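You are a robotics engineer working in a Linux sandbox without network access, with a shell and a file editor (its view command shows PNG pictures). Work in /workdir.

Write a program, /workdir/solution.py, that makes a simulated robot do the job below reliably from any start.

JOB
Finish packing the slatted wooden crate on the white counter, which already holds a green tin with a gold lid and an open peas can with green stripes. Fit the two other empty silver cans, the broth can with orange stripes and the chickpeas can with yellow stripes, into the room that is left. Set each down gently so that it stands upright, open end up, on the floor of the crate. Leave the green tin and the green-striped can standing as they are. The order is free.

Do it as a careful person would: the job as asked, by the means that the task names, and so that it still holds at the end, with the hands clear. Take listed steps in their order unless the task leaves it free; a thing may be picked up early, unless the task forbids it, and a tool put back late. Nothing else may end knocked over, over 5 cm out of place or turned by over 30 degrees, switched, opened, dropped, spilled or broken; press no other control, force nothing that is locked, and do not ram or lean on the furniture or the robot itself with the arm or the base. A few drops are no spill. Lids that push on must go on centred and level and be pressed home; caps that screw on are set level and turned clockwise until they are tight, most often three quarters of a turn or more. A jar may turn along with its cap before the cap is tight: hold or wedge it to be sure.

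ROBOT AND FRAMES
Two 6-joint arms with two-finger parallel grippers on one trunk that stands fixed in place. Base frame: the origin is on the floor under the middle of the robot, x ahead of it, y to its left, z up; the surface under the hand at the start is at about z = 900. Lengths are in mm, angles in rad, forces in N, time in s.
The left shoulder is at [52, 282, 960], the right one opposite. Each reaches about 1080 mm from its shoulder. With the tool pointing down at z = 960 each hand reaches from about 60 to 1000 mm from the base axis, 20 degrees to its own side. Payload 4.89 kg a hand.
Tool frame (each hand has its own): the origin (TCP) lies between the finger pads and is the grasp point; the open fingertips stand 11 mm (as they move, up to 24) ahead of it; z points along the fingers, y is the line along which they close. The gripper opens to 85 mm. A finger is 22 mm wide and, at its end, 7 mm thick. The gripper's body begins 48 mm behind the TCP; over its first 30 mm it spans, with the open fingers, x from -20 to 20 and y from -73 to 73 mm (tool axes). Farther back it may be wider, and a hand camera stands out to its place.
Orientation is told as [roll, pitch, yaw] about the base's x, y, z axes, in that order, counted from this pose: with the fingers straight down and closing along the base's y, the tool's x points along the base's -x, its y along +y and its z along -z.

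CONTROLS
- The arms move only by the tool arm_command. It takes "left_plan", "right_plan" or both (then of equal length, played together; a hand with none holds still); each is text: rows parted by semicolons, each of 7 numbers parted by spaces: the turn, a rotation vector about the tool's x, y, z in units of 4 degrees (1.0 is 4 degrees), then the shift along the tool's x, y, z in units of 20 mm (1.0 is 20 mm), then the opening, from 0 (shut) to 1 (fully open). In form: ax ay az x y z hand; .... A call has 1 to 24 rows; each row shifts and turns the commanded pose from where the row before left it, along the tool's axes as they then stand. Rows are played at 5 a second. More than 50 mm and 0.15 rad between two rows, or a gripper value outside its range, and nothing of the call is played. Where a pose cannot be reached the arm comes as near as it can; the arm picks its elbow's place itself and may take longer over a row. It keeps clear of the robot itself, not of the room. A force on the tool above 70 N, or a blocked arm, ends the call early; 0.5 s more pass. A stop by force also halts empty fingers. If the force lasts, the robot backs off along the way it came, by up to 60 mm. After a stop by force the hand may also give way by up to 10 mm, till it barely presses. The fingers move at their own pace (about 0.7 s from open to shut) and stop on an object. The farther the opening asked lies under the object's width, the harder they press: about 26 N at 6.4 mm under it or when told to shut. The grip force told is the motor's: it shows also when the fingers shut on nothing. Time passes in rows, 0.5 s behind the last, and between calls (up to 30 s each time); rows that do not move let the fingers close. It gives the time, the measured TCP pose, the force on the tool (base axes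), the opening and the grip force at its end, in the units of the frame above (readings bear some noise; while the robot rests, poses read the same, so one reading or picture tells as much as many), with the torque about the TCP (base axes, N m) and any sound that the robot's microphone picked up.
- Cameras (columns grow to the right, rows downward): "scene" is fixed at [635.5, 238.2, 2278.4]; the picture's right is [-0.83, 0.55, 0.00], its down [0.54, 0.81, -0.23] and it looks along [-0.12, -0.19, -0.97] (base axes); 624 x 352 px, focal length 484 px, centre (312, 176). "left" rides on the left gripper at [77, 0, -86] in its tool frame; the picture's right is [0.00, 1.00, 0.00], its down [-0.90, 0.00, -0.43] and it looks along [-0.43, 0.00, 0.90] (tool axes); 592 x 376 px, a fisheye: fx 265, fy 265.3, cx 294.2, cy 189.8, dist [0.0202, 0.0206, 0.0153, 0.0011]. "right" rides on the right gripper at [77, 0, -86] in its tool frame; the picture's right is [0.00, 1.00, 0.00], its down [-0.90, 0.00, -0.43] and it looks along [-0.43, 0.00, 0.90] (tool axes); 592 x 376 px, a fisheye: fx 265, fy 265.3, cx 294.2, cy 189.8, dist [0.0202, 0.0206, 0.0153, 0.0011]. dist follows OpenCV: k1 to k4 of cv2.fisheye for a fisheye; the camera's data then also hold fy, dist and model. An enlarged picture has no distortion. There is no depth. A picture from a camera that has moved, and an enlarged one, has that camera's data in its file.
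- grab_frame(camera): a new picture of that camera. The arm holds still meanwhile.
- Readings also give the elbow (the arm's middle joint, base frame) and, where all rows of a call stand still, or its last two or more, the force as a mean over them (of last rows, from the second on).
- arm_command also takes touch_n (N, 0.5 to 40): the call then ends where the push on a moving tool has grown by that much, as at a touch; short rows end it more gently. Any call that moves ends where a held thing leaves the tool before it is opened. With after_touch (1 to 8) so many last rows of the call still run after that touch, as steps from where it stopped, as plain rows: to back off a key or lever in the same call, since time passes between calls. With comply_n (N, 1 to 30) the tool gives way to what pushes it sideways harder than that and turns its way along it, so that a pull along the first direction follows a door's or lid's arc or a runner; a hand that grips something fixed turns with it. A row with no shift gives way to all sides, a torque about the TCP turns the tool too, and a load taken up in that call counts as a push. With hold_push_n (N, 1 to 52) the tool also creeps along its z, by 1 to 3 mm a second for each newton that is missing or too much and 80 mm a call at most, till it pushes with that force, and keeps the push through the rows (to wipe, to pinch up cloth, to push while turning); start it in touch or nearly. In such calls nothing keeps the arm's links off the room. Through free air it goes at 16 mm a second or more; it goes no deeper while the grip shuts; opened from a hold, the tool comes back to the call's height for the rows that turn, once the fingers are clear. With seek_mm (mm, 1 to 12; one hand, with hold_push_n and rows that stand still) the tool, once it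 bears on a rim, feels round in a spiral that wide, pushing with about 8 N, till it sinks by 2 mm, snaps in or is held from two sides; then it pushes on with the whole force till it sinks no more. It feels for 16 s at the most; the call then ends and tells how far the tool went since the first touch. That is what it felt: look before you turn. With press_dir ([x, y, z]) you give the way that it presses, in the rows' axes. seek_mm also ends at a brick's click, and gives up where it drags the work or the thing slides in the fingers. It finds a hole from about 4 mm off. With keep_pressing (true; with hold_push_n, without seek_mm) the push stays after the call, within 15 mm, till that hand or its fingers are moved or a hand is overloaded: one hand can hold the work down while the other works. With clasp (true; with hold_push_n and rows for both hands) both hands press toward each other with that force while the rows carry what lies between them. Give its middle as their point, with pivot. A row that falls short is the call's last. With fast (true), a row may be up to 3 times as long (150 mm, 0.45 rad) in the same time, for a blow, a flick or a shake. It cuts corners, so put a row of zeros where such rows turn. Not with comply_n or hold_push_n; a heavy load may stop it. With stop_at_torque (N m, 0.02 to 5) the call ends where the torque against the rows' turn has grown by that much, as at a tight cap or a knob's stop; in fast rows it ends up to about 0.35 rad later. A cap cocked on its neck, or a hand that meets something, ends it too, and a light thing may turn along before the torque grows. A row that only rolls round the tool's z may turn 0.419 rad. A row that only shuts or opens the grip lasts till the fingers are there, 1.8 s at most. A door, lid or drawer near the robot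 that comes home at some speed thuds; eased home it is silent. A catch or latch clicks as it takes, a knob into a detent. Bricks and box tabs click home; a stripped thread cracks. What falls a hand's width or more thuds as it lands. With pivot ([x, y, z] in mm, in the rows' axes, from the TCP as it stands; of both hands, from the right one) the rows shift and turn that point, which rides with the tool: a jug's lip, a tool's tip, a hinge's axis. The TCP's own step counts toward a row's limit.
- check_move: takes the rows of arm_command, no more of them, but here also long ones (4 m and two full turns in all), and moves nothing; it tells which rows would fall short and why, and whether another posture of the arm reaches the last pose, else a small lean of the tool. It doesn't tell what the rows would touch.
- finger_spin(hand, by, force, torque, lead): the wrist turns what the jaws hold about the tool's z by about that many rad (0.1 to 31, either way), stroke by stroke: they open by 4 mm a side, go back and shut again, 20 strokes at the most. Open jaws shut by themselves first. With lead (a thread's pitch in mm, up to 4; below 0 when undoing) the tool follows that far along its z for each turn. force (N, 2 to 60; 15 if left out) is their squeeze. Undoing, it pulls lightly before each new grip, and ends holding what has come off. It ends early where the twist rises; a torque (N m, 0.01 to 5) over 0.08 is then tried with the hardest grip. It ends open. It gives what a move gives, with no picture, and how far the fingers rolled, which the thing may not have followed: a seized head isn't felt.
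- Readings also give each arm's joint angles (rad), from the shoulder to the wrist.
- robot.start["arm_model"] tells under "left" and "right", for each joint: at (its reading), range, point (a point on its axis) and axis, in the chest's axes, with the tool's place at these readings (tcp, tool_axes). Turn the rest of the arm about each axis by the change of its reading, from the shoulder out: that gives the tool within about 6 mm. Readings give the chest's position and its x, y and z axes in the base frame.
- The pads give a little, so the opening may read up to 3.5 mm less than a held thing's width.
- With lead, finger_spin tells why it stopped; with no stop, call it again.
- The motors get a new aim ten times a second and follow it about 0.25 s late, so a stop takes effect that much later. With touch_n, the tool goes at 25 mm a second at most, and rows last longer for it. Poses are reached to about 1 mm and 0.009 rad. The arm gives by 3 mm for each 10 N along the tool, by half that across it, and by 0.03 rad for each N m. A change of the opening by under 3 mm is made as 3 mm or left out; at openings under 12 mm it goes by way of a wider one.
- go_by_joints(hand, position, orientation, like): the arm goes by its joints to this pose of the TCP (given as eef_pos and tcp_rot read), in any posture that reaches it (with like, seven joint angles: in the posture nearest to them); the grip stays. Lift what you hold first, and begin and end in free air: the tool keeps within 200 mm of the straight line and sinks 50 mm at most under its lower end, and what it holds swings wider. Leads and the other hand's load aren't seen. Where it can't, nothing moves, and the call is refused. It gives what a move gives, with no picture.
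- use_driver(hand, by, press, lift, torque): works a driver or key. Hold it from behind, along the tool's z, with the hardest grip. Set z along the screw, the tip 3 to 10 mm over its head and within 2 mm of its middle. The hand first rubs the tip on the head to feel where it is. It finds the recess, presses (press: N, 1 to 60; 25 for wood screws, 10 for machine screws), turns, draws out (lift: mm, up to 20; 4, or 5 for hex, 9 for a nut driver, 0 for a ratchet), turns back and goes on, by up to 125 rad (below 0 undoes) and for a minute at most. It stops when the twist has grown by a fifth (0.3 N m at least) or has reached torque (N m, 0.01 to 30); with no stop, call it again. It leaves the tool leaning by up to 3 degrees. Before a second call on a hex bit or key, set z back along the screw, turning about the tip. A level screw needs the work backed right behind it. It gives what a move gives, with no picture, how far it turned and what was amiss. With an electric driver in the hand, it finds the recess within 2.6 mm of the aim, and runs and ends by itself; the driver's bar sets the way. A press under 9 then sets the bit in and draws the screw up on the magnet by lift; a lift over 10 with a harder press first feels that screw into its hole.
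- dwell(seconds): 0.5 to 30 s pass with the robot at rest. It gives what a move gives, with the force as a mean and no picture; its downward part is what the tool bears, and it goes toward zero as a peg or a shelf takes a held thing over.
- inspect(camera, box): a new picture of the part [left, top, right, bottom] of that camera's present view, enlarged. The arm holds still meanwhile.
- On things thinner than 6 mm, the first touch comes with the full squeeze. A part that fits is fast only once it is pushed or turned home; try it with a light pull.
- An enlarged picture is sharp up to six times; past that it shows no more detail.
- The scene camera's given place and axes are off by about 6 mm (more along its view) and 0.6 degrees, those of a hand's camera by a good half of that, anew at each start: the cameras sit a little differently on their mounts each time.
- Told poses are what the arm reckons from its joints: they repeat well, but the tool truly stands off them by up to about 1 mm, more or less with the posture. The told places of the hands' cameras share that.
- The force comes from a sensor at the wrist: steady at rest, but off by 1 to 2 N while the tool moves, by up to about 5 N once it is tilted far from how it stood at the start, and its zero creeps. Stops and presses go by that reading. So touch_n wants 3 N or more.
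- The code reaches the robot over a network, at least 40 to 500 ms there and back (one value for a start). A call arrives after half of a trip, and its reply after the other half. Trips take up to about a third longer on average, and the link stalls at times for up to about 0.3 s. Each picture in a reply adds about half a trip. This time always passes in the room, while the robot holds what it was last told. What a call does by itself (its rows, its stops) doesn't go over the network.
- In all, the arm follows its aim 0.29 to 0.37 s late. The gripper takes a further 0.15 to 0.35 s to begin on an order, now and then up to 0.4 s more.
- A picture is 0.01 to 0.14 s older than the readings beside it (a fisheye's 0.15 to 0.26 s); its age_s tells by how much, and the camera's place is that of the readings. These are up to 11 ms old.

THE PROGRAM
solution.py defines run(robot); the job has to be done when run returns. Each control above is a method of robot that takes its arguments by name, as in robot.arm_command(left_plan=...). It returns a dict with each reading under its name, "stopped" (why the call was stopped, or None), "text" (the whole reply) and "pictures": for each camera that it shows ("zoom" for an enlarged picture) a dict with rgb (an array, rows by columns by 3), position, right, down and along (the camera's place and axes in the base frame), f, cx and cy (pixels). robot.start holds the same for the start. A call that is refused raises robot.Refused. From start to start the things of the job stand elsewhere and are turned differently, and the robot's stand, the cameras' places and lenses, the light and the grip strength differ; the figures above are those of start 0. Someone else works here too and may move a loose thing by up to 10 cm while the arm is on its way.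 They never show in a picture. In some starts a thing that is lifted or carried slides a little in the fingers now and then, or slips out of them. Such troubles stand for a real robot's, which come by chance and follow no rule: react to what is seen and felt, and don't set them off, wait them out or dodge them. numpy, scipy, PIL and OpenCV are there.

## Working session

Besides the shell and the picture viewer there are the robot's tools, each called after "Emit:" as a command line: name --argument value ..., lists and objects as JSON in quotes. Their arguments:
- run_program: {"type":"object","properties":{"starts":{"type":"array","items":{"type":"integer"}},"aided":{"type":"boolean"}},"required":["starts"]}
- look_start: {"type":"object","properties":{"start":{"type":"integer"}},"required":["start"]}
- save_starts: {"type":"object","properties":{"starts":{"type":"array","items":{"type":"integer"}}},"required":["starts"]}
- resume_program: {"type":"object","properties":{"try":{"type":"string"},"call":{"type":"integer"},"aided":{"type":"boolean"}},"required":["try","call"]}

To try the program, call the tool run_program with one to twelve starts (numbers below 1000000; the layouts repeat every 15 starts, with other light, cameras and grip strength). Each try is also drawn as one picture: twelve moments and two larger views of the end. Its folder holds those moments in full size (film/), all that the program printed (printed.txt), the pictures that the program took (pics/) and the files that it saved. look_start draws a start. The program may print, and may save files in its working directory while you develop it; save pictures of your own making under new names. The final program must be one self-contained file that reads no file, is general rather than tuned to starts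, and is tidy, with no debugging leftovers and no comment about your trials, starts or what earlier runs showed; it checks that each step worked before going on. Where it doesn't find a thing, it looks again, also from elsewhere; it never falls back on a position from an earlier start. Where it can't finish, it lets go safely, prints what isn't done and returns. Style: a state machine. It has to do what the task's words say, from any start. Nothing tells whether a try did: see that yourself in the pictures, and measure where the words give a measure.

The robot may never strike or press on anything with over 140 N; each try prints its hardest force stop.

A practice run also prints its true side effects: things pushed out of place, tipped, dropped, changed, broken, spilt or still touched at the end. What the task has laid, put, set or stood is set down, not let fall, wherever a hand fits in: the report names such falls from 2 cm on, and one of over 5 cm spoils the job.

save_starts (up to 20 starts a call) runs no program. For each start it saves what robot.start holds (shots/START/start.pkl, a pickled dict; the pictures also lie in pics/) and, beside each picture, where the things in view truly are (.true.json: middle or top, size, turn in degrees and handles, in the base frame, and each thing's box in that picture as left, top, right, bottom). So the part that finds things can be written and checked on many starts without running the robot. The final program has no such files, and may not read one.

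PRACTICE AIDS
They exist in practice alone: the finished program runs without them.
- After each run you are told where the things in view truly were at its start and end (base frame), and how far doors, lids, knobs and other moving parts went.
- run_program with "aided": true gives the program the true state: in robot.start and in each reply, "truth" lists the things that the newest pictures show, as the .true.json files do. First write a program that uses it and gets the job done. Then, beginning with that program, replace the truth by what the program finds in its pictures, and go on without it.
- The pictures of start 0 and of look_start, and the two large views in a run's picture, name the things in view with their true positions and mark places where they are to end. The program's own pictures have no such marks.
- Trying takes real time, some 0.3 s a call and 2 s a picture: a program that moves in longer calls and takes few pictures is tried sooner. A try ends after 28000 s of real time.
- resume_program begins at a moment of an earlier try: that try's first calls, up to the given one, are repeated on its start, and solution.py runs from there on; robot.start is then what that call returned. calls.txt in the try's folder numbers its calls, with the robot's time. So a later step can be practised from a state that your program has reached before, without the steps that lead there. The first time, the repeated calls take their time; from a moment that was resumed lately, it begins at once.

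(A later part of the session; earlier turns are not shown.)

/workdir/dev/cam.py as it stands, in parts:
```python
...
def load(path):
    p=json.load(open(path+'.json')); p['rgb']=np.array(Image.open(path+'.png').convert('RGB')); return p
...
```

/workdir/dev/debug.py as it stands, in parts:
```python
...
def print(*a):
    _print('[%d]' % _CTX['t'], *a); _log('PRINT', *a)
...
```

Emit:
run_program --starts '[222,223,224,229,235,237,238,239,301,303,309,314]' --aided false

```text
start 222: the program ran to its end; ended at 221 s after 129 calls; force stops 0; side effects: none; picture: runs/023_start222/film.png
truly, at the start (base frame, mm): empty can middle [648.0, -286.0, 955.0], turned 47.0 degrees; crate top [616.0, 50.0, 912.0], turned -90.0 degrees; empty can middle [516.0, 372.0, 955.0], turned -179.0 degrees; empty can middle [566.0, 170.0, 967.0], turned -90.0 degrees; tea tin middle [661.0, 165.0, 969.0], turned -90.0 degrees; tin lid middle [661.0, 165.0, 1024.0], turned -90.0 degrees; slatted crate middle [616.0, 50.0, 970.0], turned -90.0 degrees
truly, at the end (base frame, mm): empty can middle [615.0, -52.0, 967.0], turned 43.0 degrees; crate top [616.0, 50.0, 912.0], turned -90.0 degrees; empty can middle [615.0, 57.0, 967.0], turned 178.0 degrees; empty can middle [566.0, 170.0, 967.0], turned -90.0 degrees; tea tin middle [661.0, 165.0, 969.0], turned -90.0 degrees
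truly, parts that move: tea drawer slides from 0 (shut) to 400 (open) mm: 0 at the start, 0 to 0 on the way, 0 at the end; grinder switch turns from -28 (shut) to 28 (open) degrees: -28 at the start, -28 to -28 on the way, -28 at the end; cutlery top drawer slides from 0 (shut) to 400 (open) mm: 0 at the start, 0 to 0 on the way, 0 at the end
Both cans stand in the crate.

start 223: the program ran to its end; ended at 259 s after 132 calls; force stops 0; side effects: none; picture: runs/023_start223/film.png
truly, at the start (base frame, mm): empty can middle [504.0, -165.0, 955.0], turned -168.0 degrees; crate top [610.0, 81.0, 912.0], turned -90.0 degrees; empty can middle [722.0, 358.0, 955.0], turned 126.0 degrees; empty can middle [560.0, 201.0, 967.0], turned -90.0 degrees; tea tin middle [655.0, 196.0, 969.0], turned -90.0 degrees; tin lid middle [655.0, 196.0, 1024.0], turned -90.0 degrees; slatted crate middle [610.0, 81.0, 970.0], turned -90.0 degrees; cutlery top drawer middle [624.0, -185.0, 754.0], slid to 0.0 (shut 0.0, open 400.0)
truly, at the end (base frame, mm): empty can middle [609.0, 88.0, 967.0], turned -163.0 degrees; crate top [610.0, 81.0, 912.0], turned -90.0 degrees; empty can middle [607.0, -20.0, 967.0], turned 54.0 degrees; empty can middle [560.0, 201.0, 967.0], turned -90.0 degrees; tea tin middle [655.0, 196.0, 969.0], turned -90.0 degrees
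truly, parts that move: cutlery top drawer slides from 0 (shut) to 400 (open) mm: 0 at the start, 0 to 0 on the way, 0 at the end; left cafe curtain slides from 0 (shut) to 300 (open) mm: 0 at the start, 0 to 0 on the way, 0 at the end; grinder switch turns from -28 (shut) to 28 (open) degrees: -28 at the start, -28 to -28 on the way, -28 at the end; tea drawer slides from 0 (shut) to 400 (open) mm: 0 at the start, 0 to 0 on the way, 0 at the end
Both cans stand in the crate.

start 224: the program ran to its end; ended at 290 s after 139 calls; force stops 0; side effects: none; picture: runs/023_start224/film.png
truly, at the start (base frame, mm): empty can middle [698.0, -249.0, 955.0], turned 145.0 degrees; crate top [876.0, 0.0, 912.0], turned -90.0 degrees; empty can middle [757.0, 278.0, 955.0], turned -103.0 degrees; empty can middle [826.0, 120.0, 967.0], turned -90.0 degrees; tea tin middle [921.0, 115.0, 969.0], turned -90.0 degrees
truly, at the end (base frame, mm): empty can middle [916.0, -88.0, 967.0], turned 150.0 degrees; crate top [876.0, 0.0, 912.0], turned -90.0 degrees; empty can middle [850.0, -8.0, 967.0], turned -164.0 degrees; empty can middle [826.0, 120.0, 967.0], turned -90.0 degrees; tea tin middle [921.0, 115.0, 969.0], turned -90.0 degrees
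truly, parts that move: left cafe curtain slides from 0 (shut) to 300 (open) mm: 0 at the start, 0 to 0 on the way, 0 at the end; cutlery top drawer slides from 0 (shut) to 400 (open) mm: 0 at the start, 0 to 0 on the way, 0 at the end; grinder switch turns from -28 (shut) to 28 (open) degrees: -28 at the start, -28 to -28 on the way, -28 at the end; tea drawer slides from 0 (shut) to 400 (open) mm: 0 at the start, 0 to 0 on the way, 0 at the end
Both cans stand in the crate.

start 229: the program ran to its end; ended at 237 s after 136 calls; force stops 0; side effects: none; picture: runs/023_start229/film.png
truly, at the start (base frame, mm): empty can middle [635.0, -170.0, 955.0], turned -57.0 degrees; crate top [859.0, 50.0, 912.0], turned -90.0 degrees; empty can middle [609.0, 289.0, 955.0], turned 169.0 degrees; empty can middle [809.0, 170.0, 967.0], turned -90.0 degrees; tea tin middle [904.0, 165.0, 969.0], turned -90.0 degrees; tin lid middle [904.0, 165.0, 1024.0], turned -90.0 degrees
truly, at the end (base frame, mm): empty can middle [830.0, -25.0, 967.0], turned -41.0 degrees; crate top [859.0, 50.0, 912.0], turned -90.0 degrees; empty can middle [895.0, 52.0, 967.0], turned 174.0 degrees; empty can middle [809.0, 170.0, 967.0], turned -90.0 degrees; tea tin middle [904.0, 165.0, 969.0], turned -90.0 degrees
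truly, parts that move: left cafe curtain slides from 0 (shut) to 300 (open) mm: 0 at the start, 0 to 0 on the way, 0 at the end; grinder switch turns from -28 (shut) to 28 (open) degrees: -28 at the start, -28 to -28 on the way, -28 at the end; tea drawer slides from 0 (shut) to 400 (open) mm: 0 at the start, 0 to 0 on the way, 0 at the end; cutlery top drawer slides from 0 (shut) to 400 (open) mm: 0 at the start, 0 to 0 on the way, 0 at the end
Both cans stand in the crate.

start 235: the program ran to its end; ended at 263 s after 138 calls; force stops 0; side effects: none; picture: runs/023_start235/film.png
truly, at the start (base frame, mm): empty can middle [706.0, -335.0, 955.0], turned -106.0 degrees; crate top [819.0, -50.0, 912.0], turned -90.0 degrees; empty can middle [731.0, 205.0, 955.0], turned -53.0 degrees; empty can middle [769.0, 70.0, 967.0], turned -90.0 degrees; tea tin middle [864.0, 65.0, 969.0], turned -90.0 degrees; slatted crate middle [819.0, -50.0, 970.0], turned -90.0 degrees; tin lid middle [864.0, 65.0, 1024.0], turned -90.0 degrees; cutlery top drawer middle [724.0, -235.0, 754.0], slid to 0.0 (shut 0.0, open 400.0)
truly, at the end (base frame, mm): empty can middle [861.0, -128.0, 967.0], turned -103.0 degrees; crate top [819.0, -50.0, 912.0], turned -90.0 degrees; empty can middle [790.0, -62.0, 967.0], turned 70.0 degrees; empty can middle [769.0, 70.0, 967.0], turned -90.0 degrees; tea tin middle [864.0, 65.0, 969.0], turned -90.0 degrees
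truly, parts that move: cutlery top drawer slides from 0 (shut) to 400 (open) mm: 0 at the start, 0 to 0 on the way, 0 at the end; left cafe curtain slides from 0 (shut) to 300 (open) mm: 0 at the start, 0 to 0 on the way, 0 at the end; tea drawer slides from 0 (shut) to 400 (open) mm: 0 at the start, 0 to 0 on the way, 0 at the end; grinder switch turns from -28 (shut) to 28 (open) degrees: -28 at the start, -28 to -28 on the way, -28 at the end
Both cans stand in the crate.

start 237: the program ran to its end; ended at 249 s after 129 calls; force stops 0; side effects: none; picture: runs/023_start237/film.png
truly, at the start (base frame, mm): empty can middle [648.0, -286.0, 955.0], turned 47.0 degrees; crate top [616.0, 50.0, 912.0], turned -90.0 degrees; empty can middle [516.0, 372.0, 955.0], turned -179.0 degrees; empty can middle [566.0, 170.0, 967.0], turned -90.0 degrees; tea tin middle [661.0, 165.0, 969.0], turned -90.0 degrees; tin lid middle [661.0, 165.0, 1024.0], turned -90.0 degrees; slatted crate middle [616.0, 50.0, 970.0], turned -90.0 degrees; tea drawer middle [673.0, 365.0, 754.0], slid to 0.0 (shut 0.0, open 400.0)
truly, at the end (base frame, mm): empty can middle [616.0, -54.0, 967.0], turned 46.0 degrees; crate top [616.0, 50.0, 912.0], turned -90.0 degrees; empty can middle [615.0, 55.0, 967.0], turned -178.0 degrees; empty can middle [566.0, 170.0, 967.0], turned -90.0 degrees; tea tin middle [661.0, 165.0, 969.0], turned -90.0 degrees
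truly, parts that move: tea drawer slides from 0 (shut) to 400 (open) mm: 0 at the start, 0 to 0 on the way, 0 at the end; grinder switch turns from -28 (shut) to 28 (open) degrees: -28 at the start, -28 to -28 on the way, -28 at the end; cutlery top drawer slides from 0 (shut) to 400 (open) mm: 0 at the start, 0 to 0 on the way, 0 at the end
Both cans stand in the crate.

start 238: the program ran to its end; ended at 261 s after 132 calls; force stops 0; side effects: none; picture: runs/023_start238/film.png
truly, at the start (base frame, mm): empty can middle [504.0, -165.0, 955.0], turned -168.0 degrees; crate top [610.0, 81.0, 912.0], turned -90.0 degrees; empty can middle [722.0, 358.0, 955.0], turned 126.0 degrees; empty can middle [560.0, 201.0, 967.0], turned -90.0 degrees; tea tin middle [655.0, 196.0, 969.0], turned -90.0 degrees; tin lid middle [655.0, 196.0, 1024.0], turned -90.0 degrees; slatted crate middle [610.0, 81.0, 970.0], turned -90.0 degrees; dosing cup middle [750.0, 545.0, 939.0], turned -90.0 degrees; coffee grinder middle [780.0, 545.0, 988.0], turned -90.0 degrees; grinder switch middle [820.0, 484.0, 954.0], turned to -28.0 degrees (shut -28.0, open 28.0); tea drawer middle [623.0, 315.0, 754.0], slid to 0.0 (shut 0.0, open 400.0)
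truly, at the end (base frame, mm): empty can middle [609.0, 88.0, 967.0], turned -167.0 degrees; crate top [610.0, 81.0, 912.0], turned -90.0 degrees; empty can middle [607.0, -21.0, 967.0], turned 66.0 degrees; empty can middle [560.0, 201.0, 967.0], turned -90.0 degrees; tea tin middle [655.0, 196.0, 969.0], turned -90.0 degrees
truly, parts that move: grinder switch turns from -28 (shut) to 28 (open) degrees: -28 at the start, -28 to -28 on the way, -28 at the end; tea drawer slides from 0 (shut) to 400 (open) mm: 0 at the start, 0 to 0 on the way, 0 at the end; left cafe curtain slides from 0 (shut) to 300 (open) mm: 0 at the start, 0 to 0 on the way, 0 at the end; cutlery top drawer slides from 0 (shut) to 400 (open) mm: 0 at the start, 0 to 0 on the way, 0 at the end
Both cans stand in the crate.

start 239: the program ran to its end; ended at 375 s after 194 calls; force stops 0; side effects: none; picture: runs/023_start239/film.png
truly, at the start (base frame, mm): empty can middle [698.0, -249.0, 955.0], turned 145.0 degrees; crate top [876.0, 0.0, 912.0], turned -90.0 degrees; empty can middle [757.0, 278.0, 955.0], turned -103.0 degrees; empty can middle [826.0, 120.0, 967.0], turned -90.0 degrees; tea tin middle [921.0, 115.0, 969.0], turned -90.0 degrees; slatted crate middle [876.0, 0.0, 970.0], turned -90.0 degrees; cutlery top drawer middle [724.0, -185.0, 754.0], slid to 0.0 (shut 0.0, open 400.0)
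truly, at the end (base frame, mm): empty can middle [913.0, -78.0, 967.0], turned 163.0 degrees; crate top [876.0, 0.0, 912.0], turned -90.0 degrees; empty can middle [836.0, -10.0, 967.0], turned -164.0 degrees; empty can middle [826.0, 120.0, 967.0], turned -90.0 degrees; tea tin middle [921.0, 115.0, 969.0], turned -90.0 degrees
truly, parts that move: cutlery top drawer slides from 0 (shut) to 400 (open) mm: 0 at the start, 0 to 0 on the way, 0 at the end; left cafe curtain slides from 0 (shut) to 300 (open) mm: 0 at the start, 0 to 0 on the way, 0 at the end; grinder switch turns from -28 (shut) to 28 (open) degrees: -28 at the start, -28 to -28 on the way, -28 at the end; tea drawer slides from 0 (shut) to 400 (open) mm: 0 at the start, 0 to 0 on the way, 0 at the end
The can met something on its way down.
Both cans stand in the crate.

start 301: the program ran to its end; ended at 266 s after 133 calls; force stops 0; side effects: none; picture: runs/023_start301/film.png
truly, at the start (base frame, mm): empty can middle [615.0, -365.0, 955.0], turned -103.0 degrees; crate top [660.0, 11.0, 912.0], turned -90.0 degrees; empty can middle [771.0, 262.0, 955.0], turned -144.0 degrees; empty can middle [610.0, 131.0, 967.0], turned -90.0 degrees; tea tin middle [705.0, 126.0, 969.0], turned -90.0 degrees; tin lid middle [705.0, 126.0, 1024.0], turned -90.0 degrees; slatted crate middle [660.0, 11.0, 970.0], turned -90.0 degrees
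truly, at the end (base frame, mm): empty can middle [659.0, -93.0, 967.0], turned -107.0 degrees; crate top [660.0, 11.0, 912.0], turned -90.0 degrees; empty can middle [661.0, 17.0, 967.0], turned -171.0 degrees; empty can middle [610.0, 131.0, 967.0], turned -90.0 degrees; tea tin middle [705.0, 126.0, 969.0], turned -90.0 degrees
truly, parts that move: cutlery top drawer slides from 0 (shut) to 400 (open) mm: 0 at the start, 0 to 0 on the way, 0 at the end; tea drawer slides from 0 (shut) to 400 (open) mm: 0 at the start, 0 to 0 on the way, 0 at the end
Both cans stand in the crate.

start 303: the program ran to its end; ended at 274 s after 133 calls; force stops 0; side effects: none; picture: runs/023_start303/film.png
truly, at the start (base frame, mm): empty can middle [596.0, -136.0, 955.0], turned -158.0 degrees; crate top [710.0, 154.0, 912.0], turned -90.0 degrees; empty can middle [894.0, 357.0, 955.0], turned 19.0 degrees; empty can middle [660.0, 274.0, 967.0], turned -90.0 degrees; tea tin middle [755.0, 269.0, 969.0], turned -90.0 degrees; tin lid middle [755.0, 269.0, 1024.0], turned -90.0 degrees; slatted crate middle [710.0, 154.0, 970.0], turned -90.0 degrees
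truly, at the end (base frame, mm): empty can middle [708.0, 49.0, 967.0], turned -174.0 degrees; empty can middle [721.0, 157.0, 967.0], turned 33.0 degrees; empty can middle [660.0, 274.0, 967.0], turned -90.0 degrees; tea tin middle [755.0, 269.0, 969.0], turned -90.0 degrees
truly, parts that move: tea drawer slides from 0 (shut) to 400 (open) mm: 0 at the start, 0 to 0 on the way, 0 at the end; grinder switch turns from -28 (shut) to 28 (open) degrees: -28 at the start, -28 to -28 on the way, -28 at the end; cutlery top drawer slides from 0 (shut) to 400 (open) mm: 0 at the start, 0 to 0 on the way, 0 at the end; coffee maker lid turns from 0 (shut) to 95 (open) degrees: -0 at the start, -0 to -0 on the way, -0 at the end
Both cans stand in the crate.

start 309: the program ran to its end; ended at 216 s after 133 calls; force stops 0; side effects: none; picture: runs/023_start309/film.png
truly, at the start (base frame, mm): empty can middle [654.0, -336.0, 955.0], turned 41.0 degrees; crate top [660.0, 8.0, 912.0], turned -90.0 degrees; empty can middle [491.0, 161.0, 955.0], turned -102.0 degrees; empty can middle [610.0, 128.0, 967.0], turned -90.0 degrees; tea tin middle [705.0, 123.0, 969.0], turned -90.0 degrees; tin lid middle [705.0, 123.0, 1024.0], turned -90.0 degrees; slatted crate middle [660.0, 8.0, 970.0], turned -90.0 degrees
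truly, at the end (base frame, mm): empty can middle [660.0, -95.0, 967.0], turned 41.0 degrees; crate top [660.0, 8.0, 912.0], turned -90.0 degrees; empty can middle [658.0, 12.0, 967.0], turned -47.0 degrees; empty can middle [610.0, 128.0, 967.0], turned -90.0 degrees; tea tin middle [705.0, 123.0, 969.0], turned -90.0 degrees
truly, parts that move: cutlery top drawer slides from 0 (shut) to 400 (open) mm: 0 at the start, 0 to 0 on the way, 0 at the end; tea drawer slides from 0 (shut) to 400 (open) mm: 0 at the start, 0 to 0 on the way, 0 at the end
Both cans stand in the crate.

start 314: the program ran to its end; ended at 261 s after 136 calls; force stops 0; side effects: none; picture: runs/023_start314/film.png
truly, at the start (base frame, mm): empty can middle [698.0, -249.0, 955.0], turned 145.0 degrees; crate top [876.0, 0.0, 912.0], turned -90.0 degrees; empty can middle [757.0, 278.0, 955.0], turned -103.0 degrees; empty can middle [826.0, 120.0, 967.0], turned -90.0 degrees; tea tin middle [921.0, 115.0, 969.0], turned -90.0 degrees; cutlery top drawer middle [724.0, -185.0, 754.0], slid to 0.0 (shut 0.0, open 400.0); slatted crate middle [876.0, 0.0, 970.0], turned -90.0 degrees
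truly, at the end (base frame, mm): empty can middle [916.0, -80.0, 967.0], turned 146.0 degrees; crate top [876.0, 0.0, 912.0], turned -90.0 degrees; empty can middle [849.0, -12.0, 967.0], turned -179.0 degrees; empty can middle [826.0, 120.0, 967.0], turned -90.0 degrees; tea tin middle [921.0, 115.0, 969.0], turned -90.0 degrees
truly, parts that move: cutlery top drawer slides from 0 (shut) to 400 (open) mm: 0 at the start, 0 to 0 on the way, 0 at the end; left cafe curtain slides from 0 (shut) to 300 (open) mm: 0 at the start, 0 to 0 on the way, 0 at the end; grinder switch turns from -28 (shut) to 28 (open) degrees: -28 at the start, -28 to -28 on the way, -28 at the end; tea drawer slides from 0 (shut) to 400 (open) mm: 0 at the start, 0 to 0 on the way, 0 at the end
Both cans stand in the crate.
```

```bash
cd /workdir && head -c 600 runs/023_start239/calls.txt; echo; grep -n -i -E "touch|stop" runs/023_start239/calls.txt | cut -c1-160 | head -40
cat > dev/ends.py <<'E'
import glob, json, sys, numpy as np, cv2
from PIL import Image, ImageDraw
tiles=[]
for d in sorted(glob.glob('/workdir/runs/022_*')+glob.glob('/workdir/runs/023_*')):
    js=sorted(glob.glob(d+'/pics/*.json'))[-6:]
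    low=[j for j in js if json.load(open(j))['position'][2]<1340]
    j=(low or js)[-1]
    im=Image.open(j[:-5]+'.png').crop((146,20,446,280))
    ImageDraw.Draw(im).text((4,4),d.split('start')[1],fill='yellow')
    tiles.append(np.array(im)[...,:3])
rows=[np.hstack(tiles[i:i+6]) for i in range(0,24,6)]
Image.fromarray(np.vstack(rows)).save('/workdir/t.png')
E
python3 dev/ends.py
```

```text
1 2.2 s arm_command
2 5.1 s arm_command
3 7.0 s arm_command
4 8.3 s dwell
5 8.5 s grab_frame
6 10.9 s arm_command
7 12.2 s dwell
8 12.4 s grab_frame
9 15.5 s arm_command
10 16.8 s dwell
11 17.1 s grab_frame
12 20.2 s arm_command
13 21.5 s dwell
14 21.7 s grab_frame
15 24.1 s arm_command
16 25.4 s dwell
17 25.6 s grab_frame
18 28.6 s arm_command
19 29.9 s dwell
20 30.1 s grab_frame
21 40.4 s arm_command
22 41.8 s dwell
23 42.0 s grab_frame
24 45.2 s arm_command
25 46.6 s dwell
26 46.8 s grab_frame
27 49.7 s arm_command
28 51.0 s dwell
29 51.2 s grab_frame
30 56.1 s arm_command
31 57.5 s dwell
3
```

View /workdir/t.png

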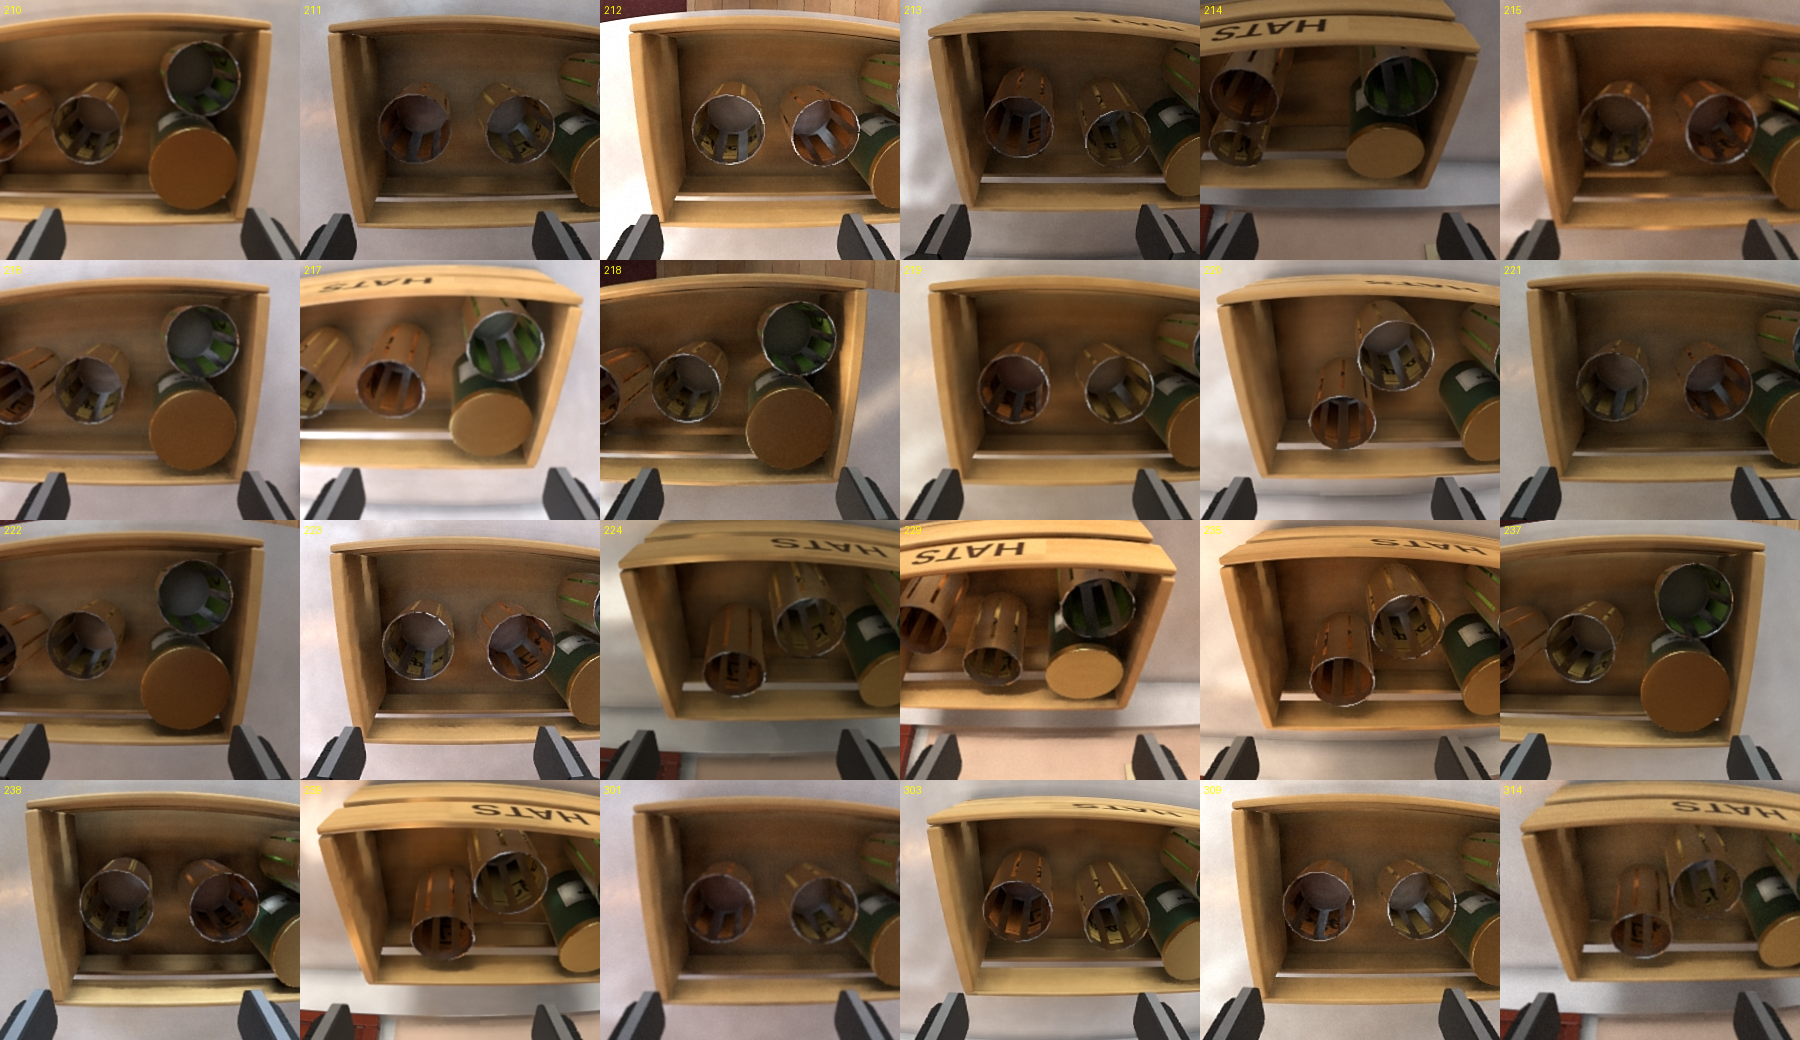

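View /workdir/runs/023_start239/film.png

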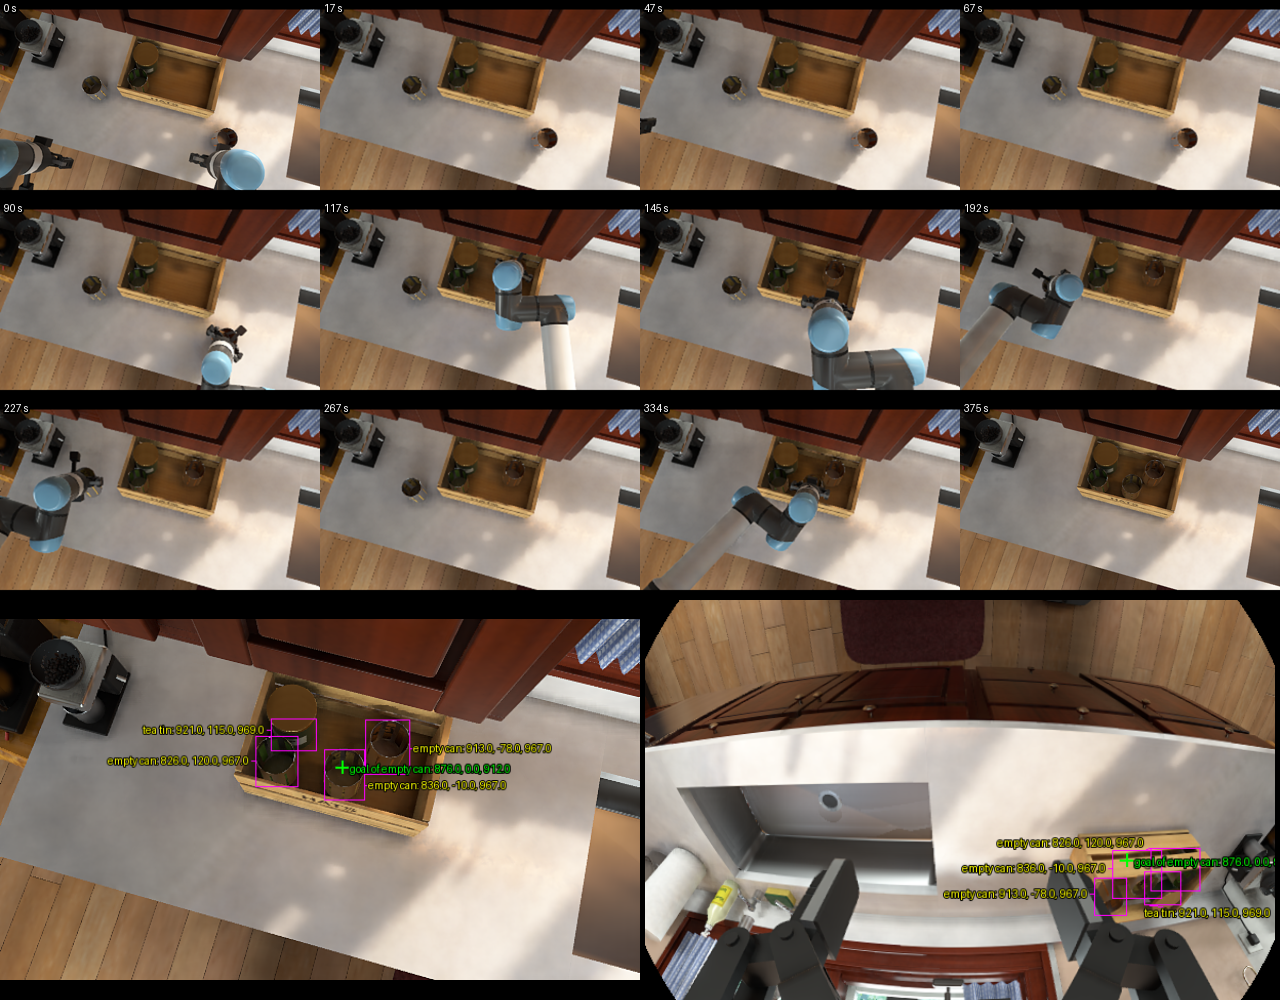

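```bash
cd /workdir && sed -n 100,135p runs/023_start239/calls.txt | tr '\n' ';'; echo; python3 - <<'E'
import glob, json, numpy as np
from PIL import Image, ImageDraw
js=[j for j in sorted(glob.glob('runs/023_start239/pics/*_left.json')) if 105<int(j.split('/')[-1][:3])<135]
t=[]
for j in js:
    p=json.load(open(j)); print(j, np.round(p['position']))
    im=Image.open(j[:-5]+'.png').convert('RGB'); ImageDraw.Draw(im).text((4,4),j.split('/')[-1],fill='yellow'); t.append(np.array(im))
while len(t)%2: t.append(t[0]*0)
Image.fromarray(np.vstack([np.hstack(t[i:i+2]) for i in range(0,len(t),2)])).save('t.png')
E
md5sum solution.py dev/final_candidate.py runs/023_start239/solution.py runs/022_start210/solution.py
```

```text
100 199.8 s arm_command;101 201.3 s arm_command;102 204.4 s arm_command;103 205.7 s dwell;104 205.9 s grab_frame;105 209.2 s arm_command;106 210.5 s dwell;107 210.7 s grab_frame;108 213.7 s arm_command;109 215.0 s dwell;110 215.2 s grab_frame;111 217.0 s arm_command;112 220.5 s arm_command;113 221.8 s dwell;114 222.0 s grab_frame;115 226.5 s arm_command;116 230.5 s arm_command;117 231.8 s dwell;118 232.0 s grab_frame;119 234.2 s arm_command;120 236.0 s arm_command;121 237.4 s dwell;122 237.6 s grab_frame;123 239.5 s arm_command;124 241.2 s arm_command;125 245.3 s arm_command;126 249.2 s arm_command;127 250.7 s arm_command;128 254.0 s arm_command;129 257.5 s arm_command;130 259.2 s arm_command;131 260.5 s dwell;132 260.7 s grab_frame;133 263.9 s arm_command;134 265.2 s dwell;135 265.5 s grab_frame;
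runs/023_start239/pics/107_left.json [ 467.  381. 1362.]
runs/023_start239/pics/110_left.json [ 328.  469. 1367.]
runs/023_start239/pics/114_left.json [ 763.  301. 1156.]
runs/023_start239/pics/118_left.json [ 765.  304. 1095.]
runs/023_start239/pics/123_left.json [ 766.  303. 1156.]
runs/023_start239/pics/129_left.json [ 849.  -11. 1264.]
runs/023_start239/pics/132_left.json [ 858.  -10. 1228.]
f763beb79633fddf2d2d70dc215275df  solution.py
f763beb79633fddf2d2d70dc215275df  dev/final_candidate.py
f763beb79633fddf2d2d70dc215275df  runs/023_start239/solution.py
f763beb79633fddf2d2d70dc215275df  runs/022_start210/solution.py
```

View /workdir/t.png

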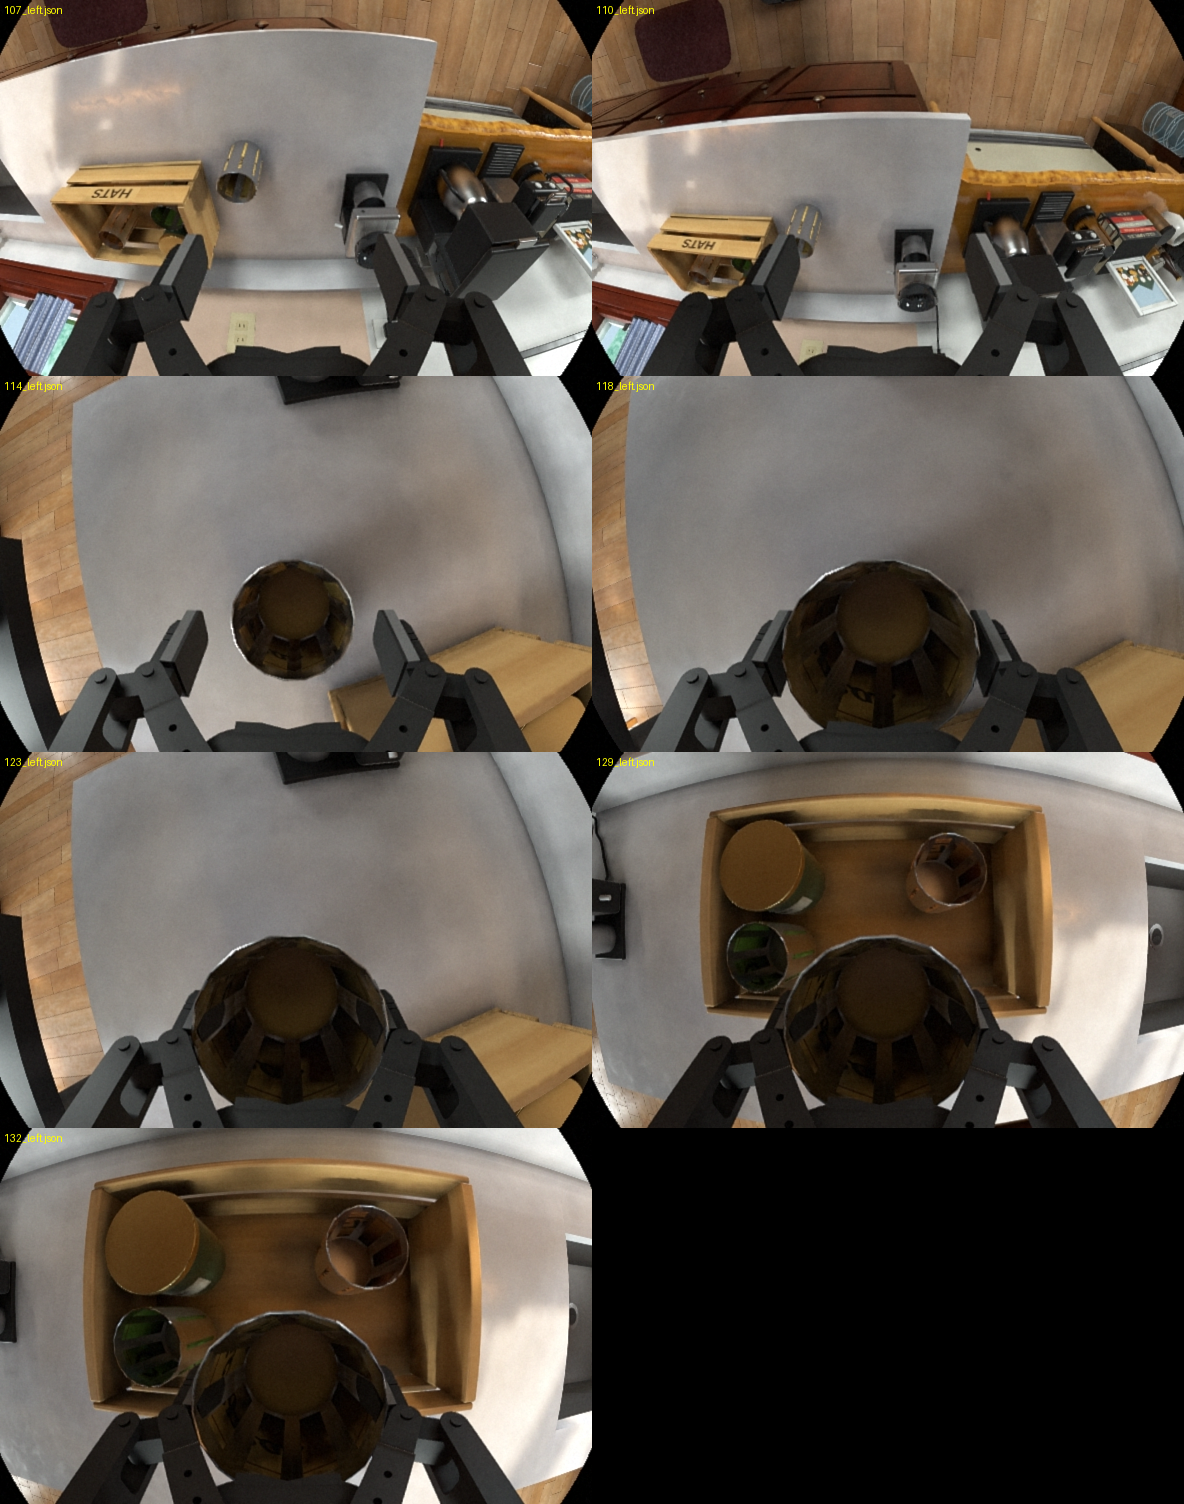

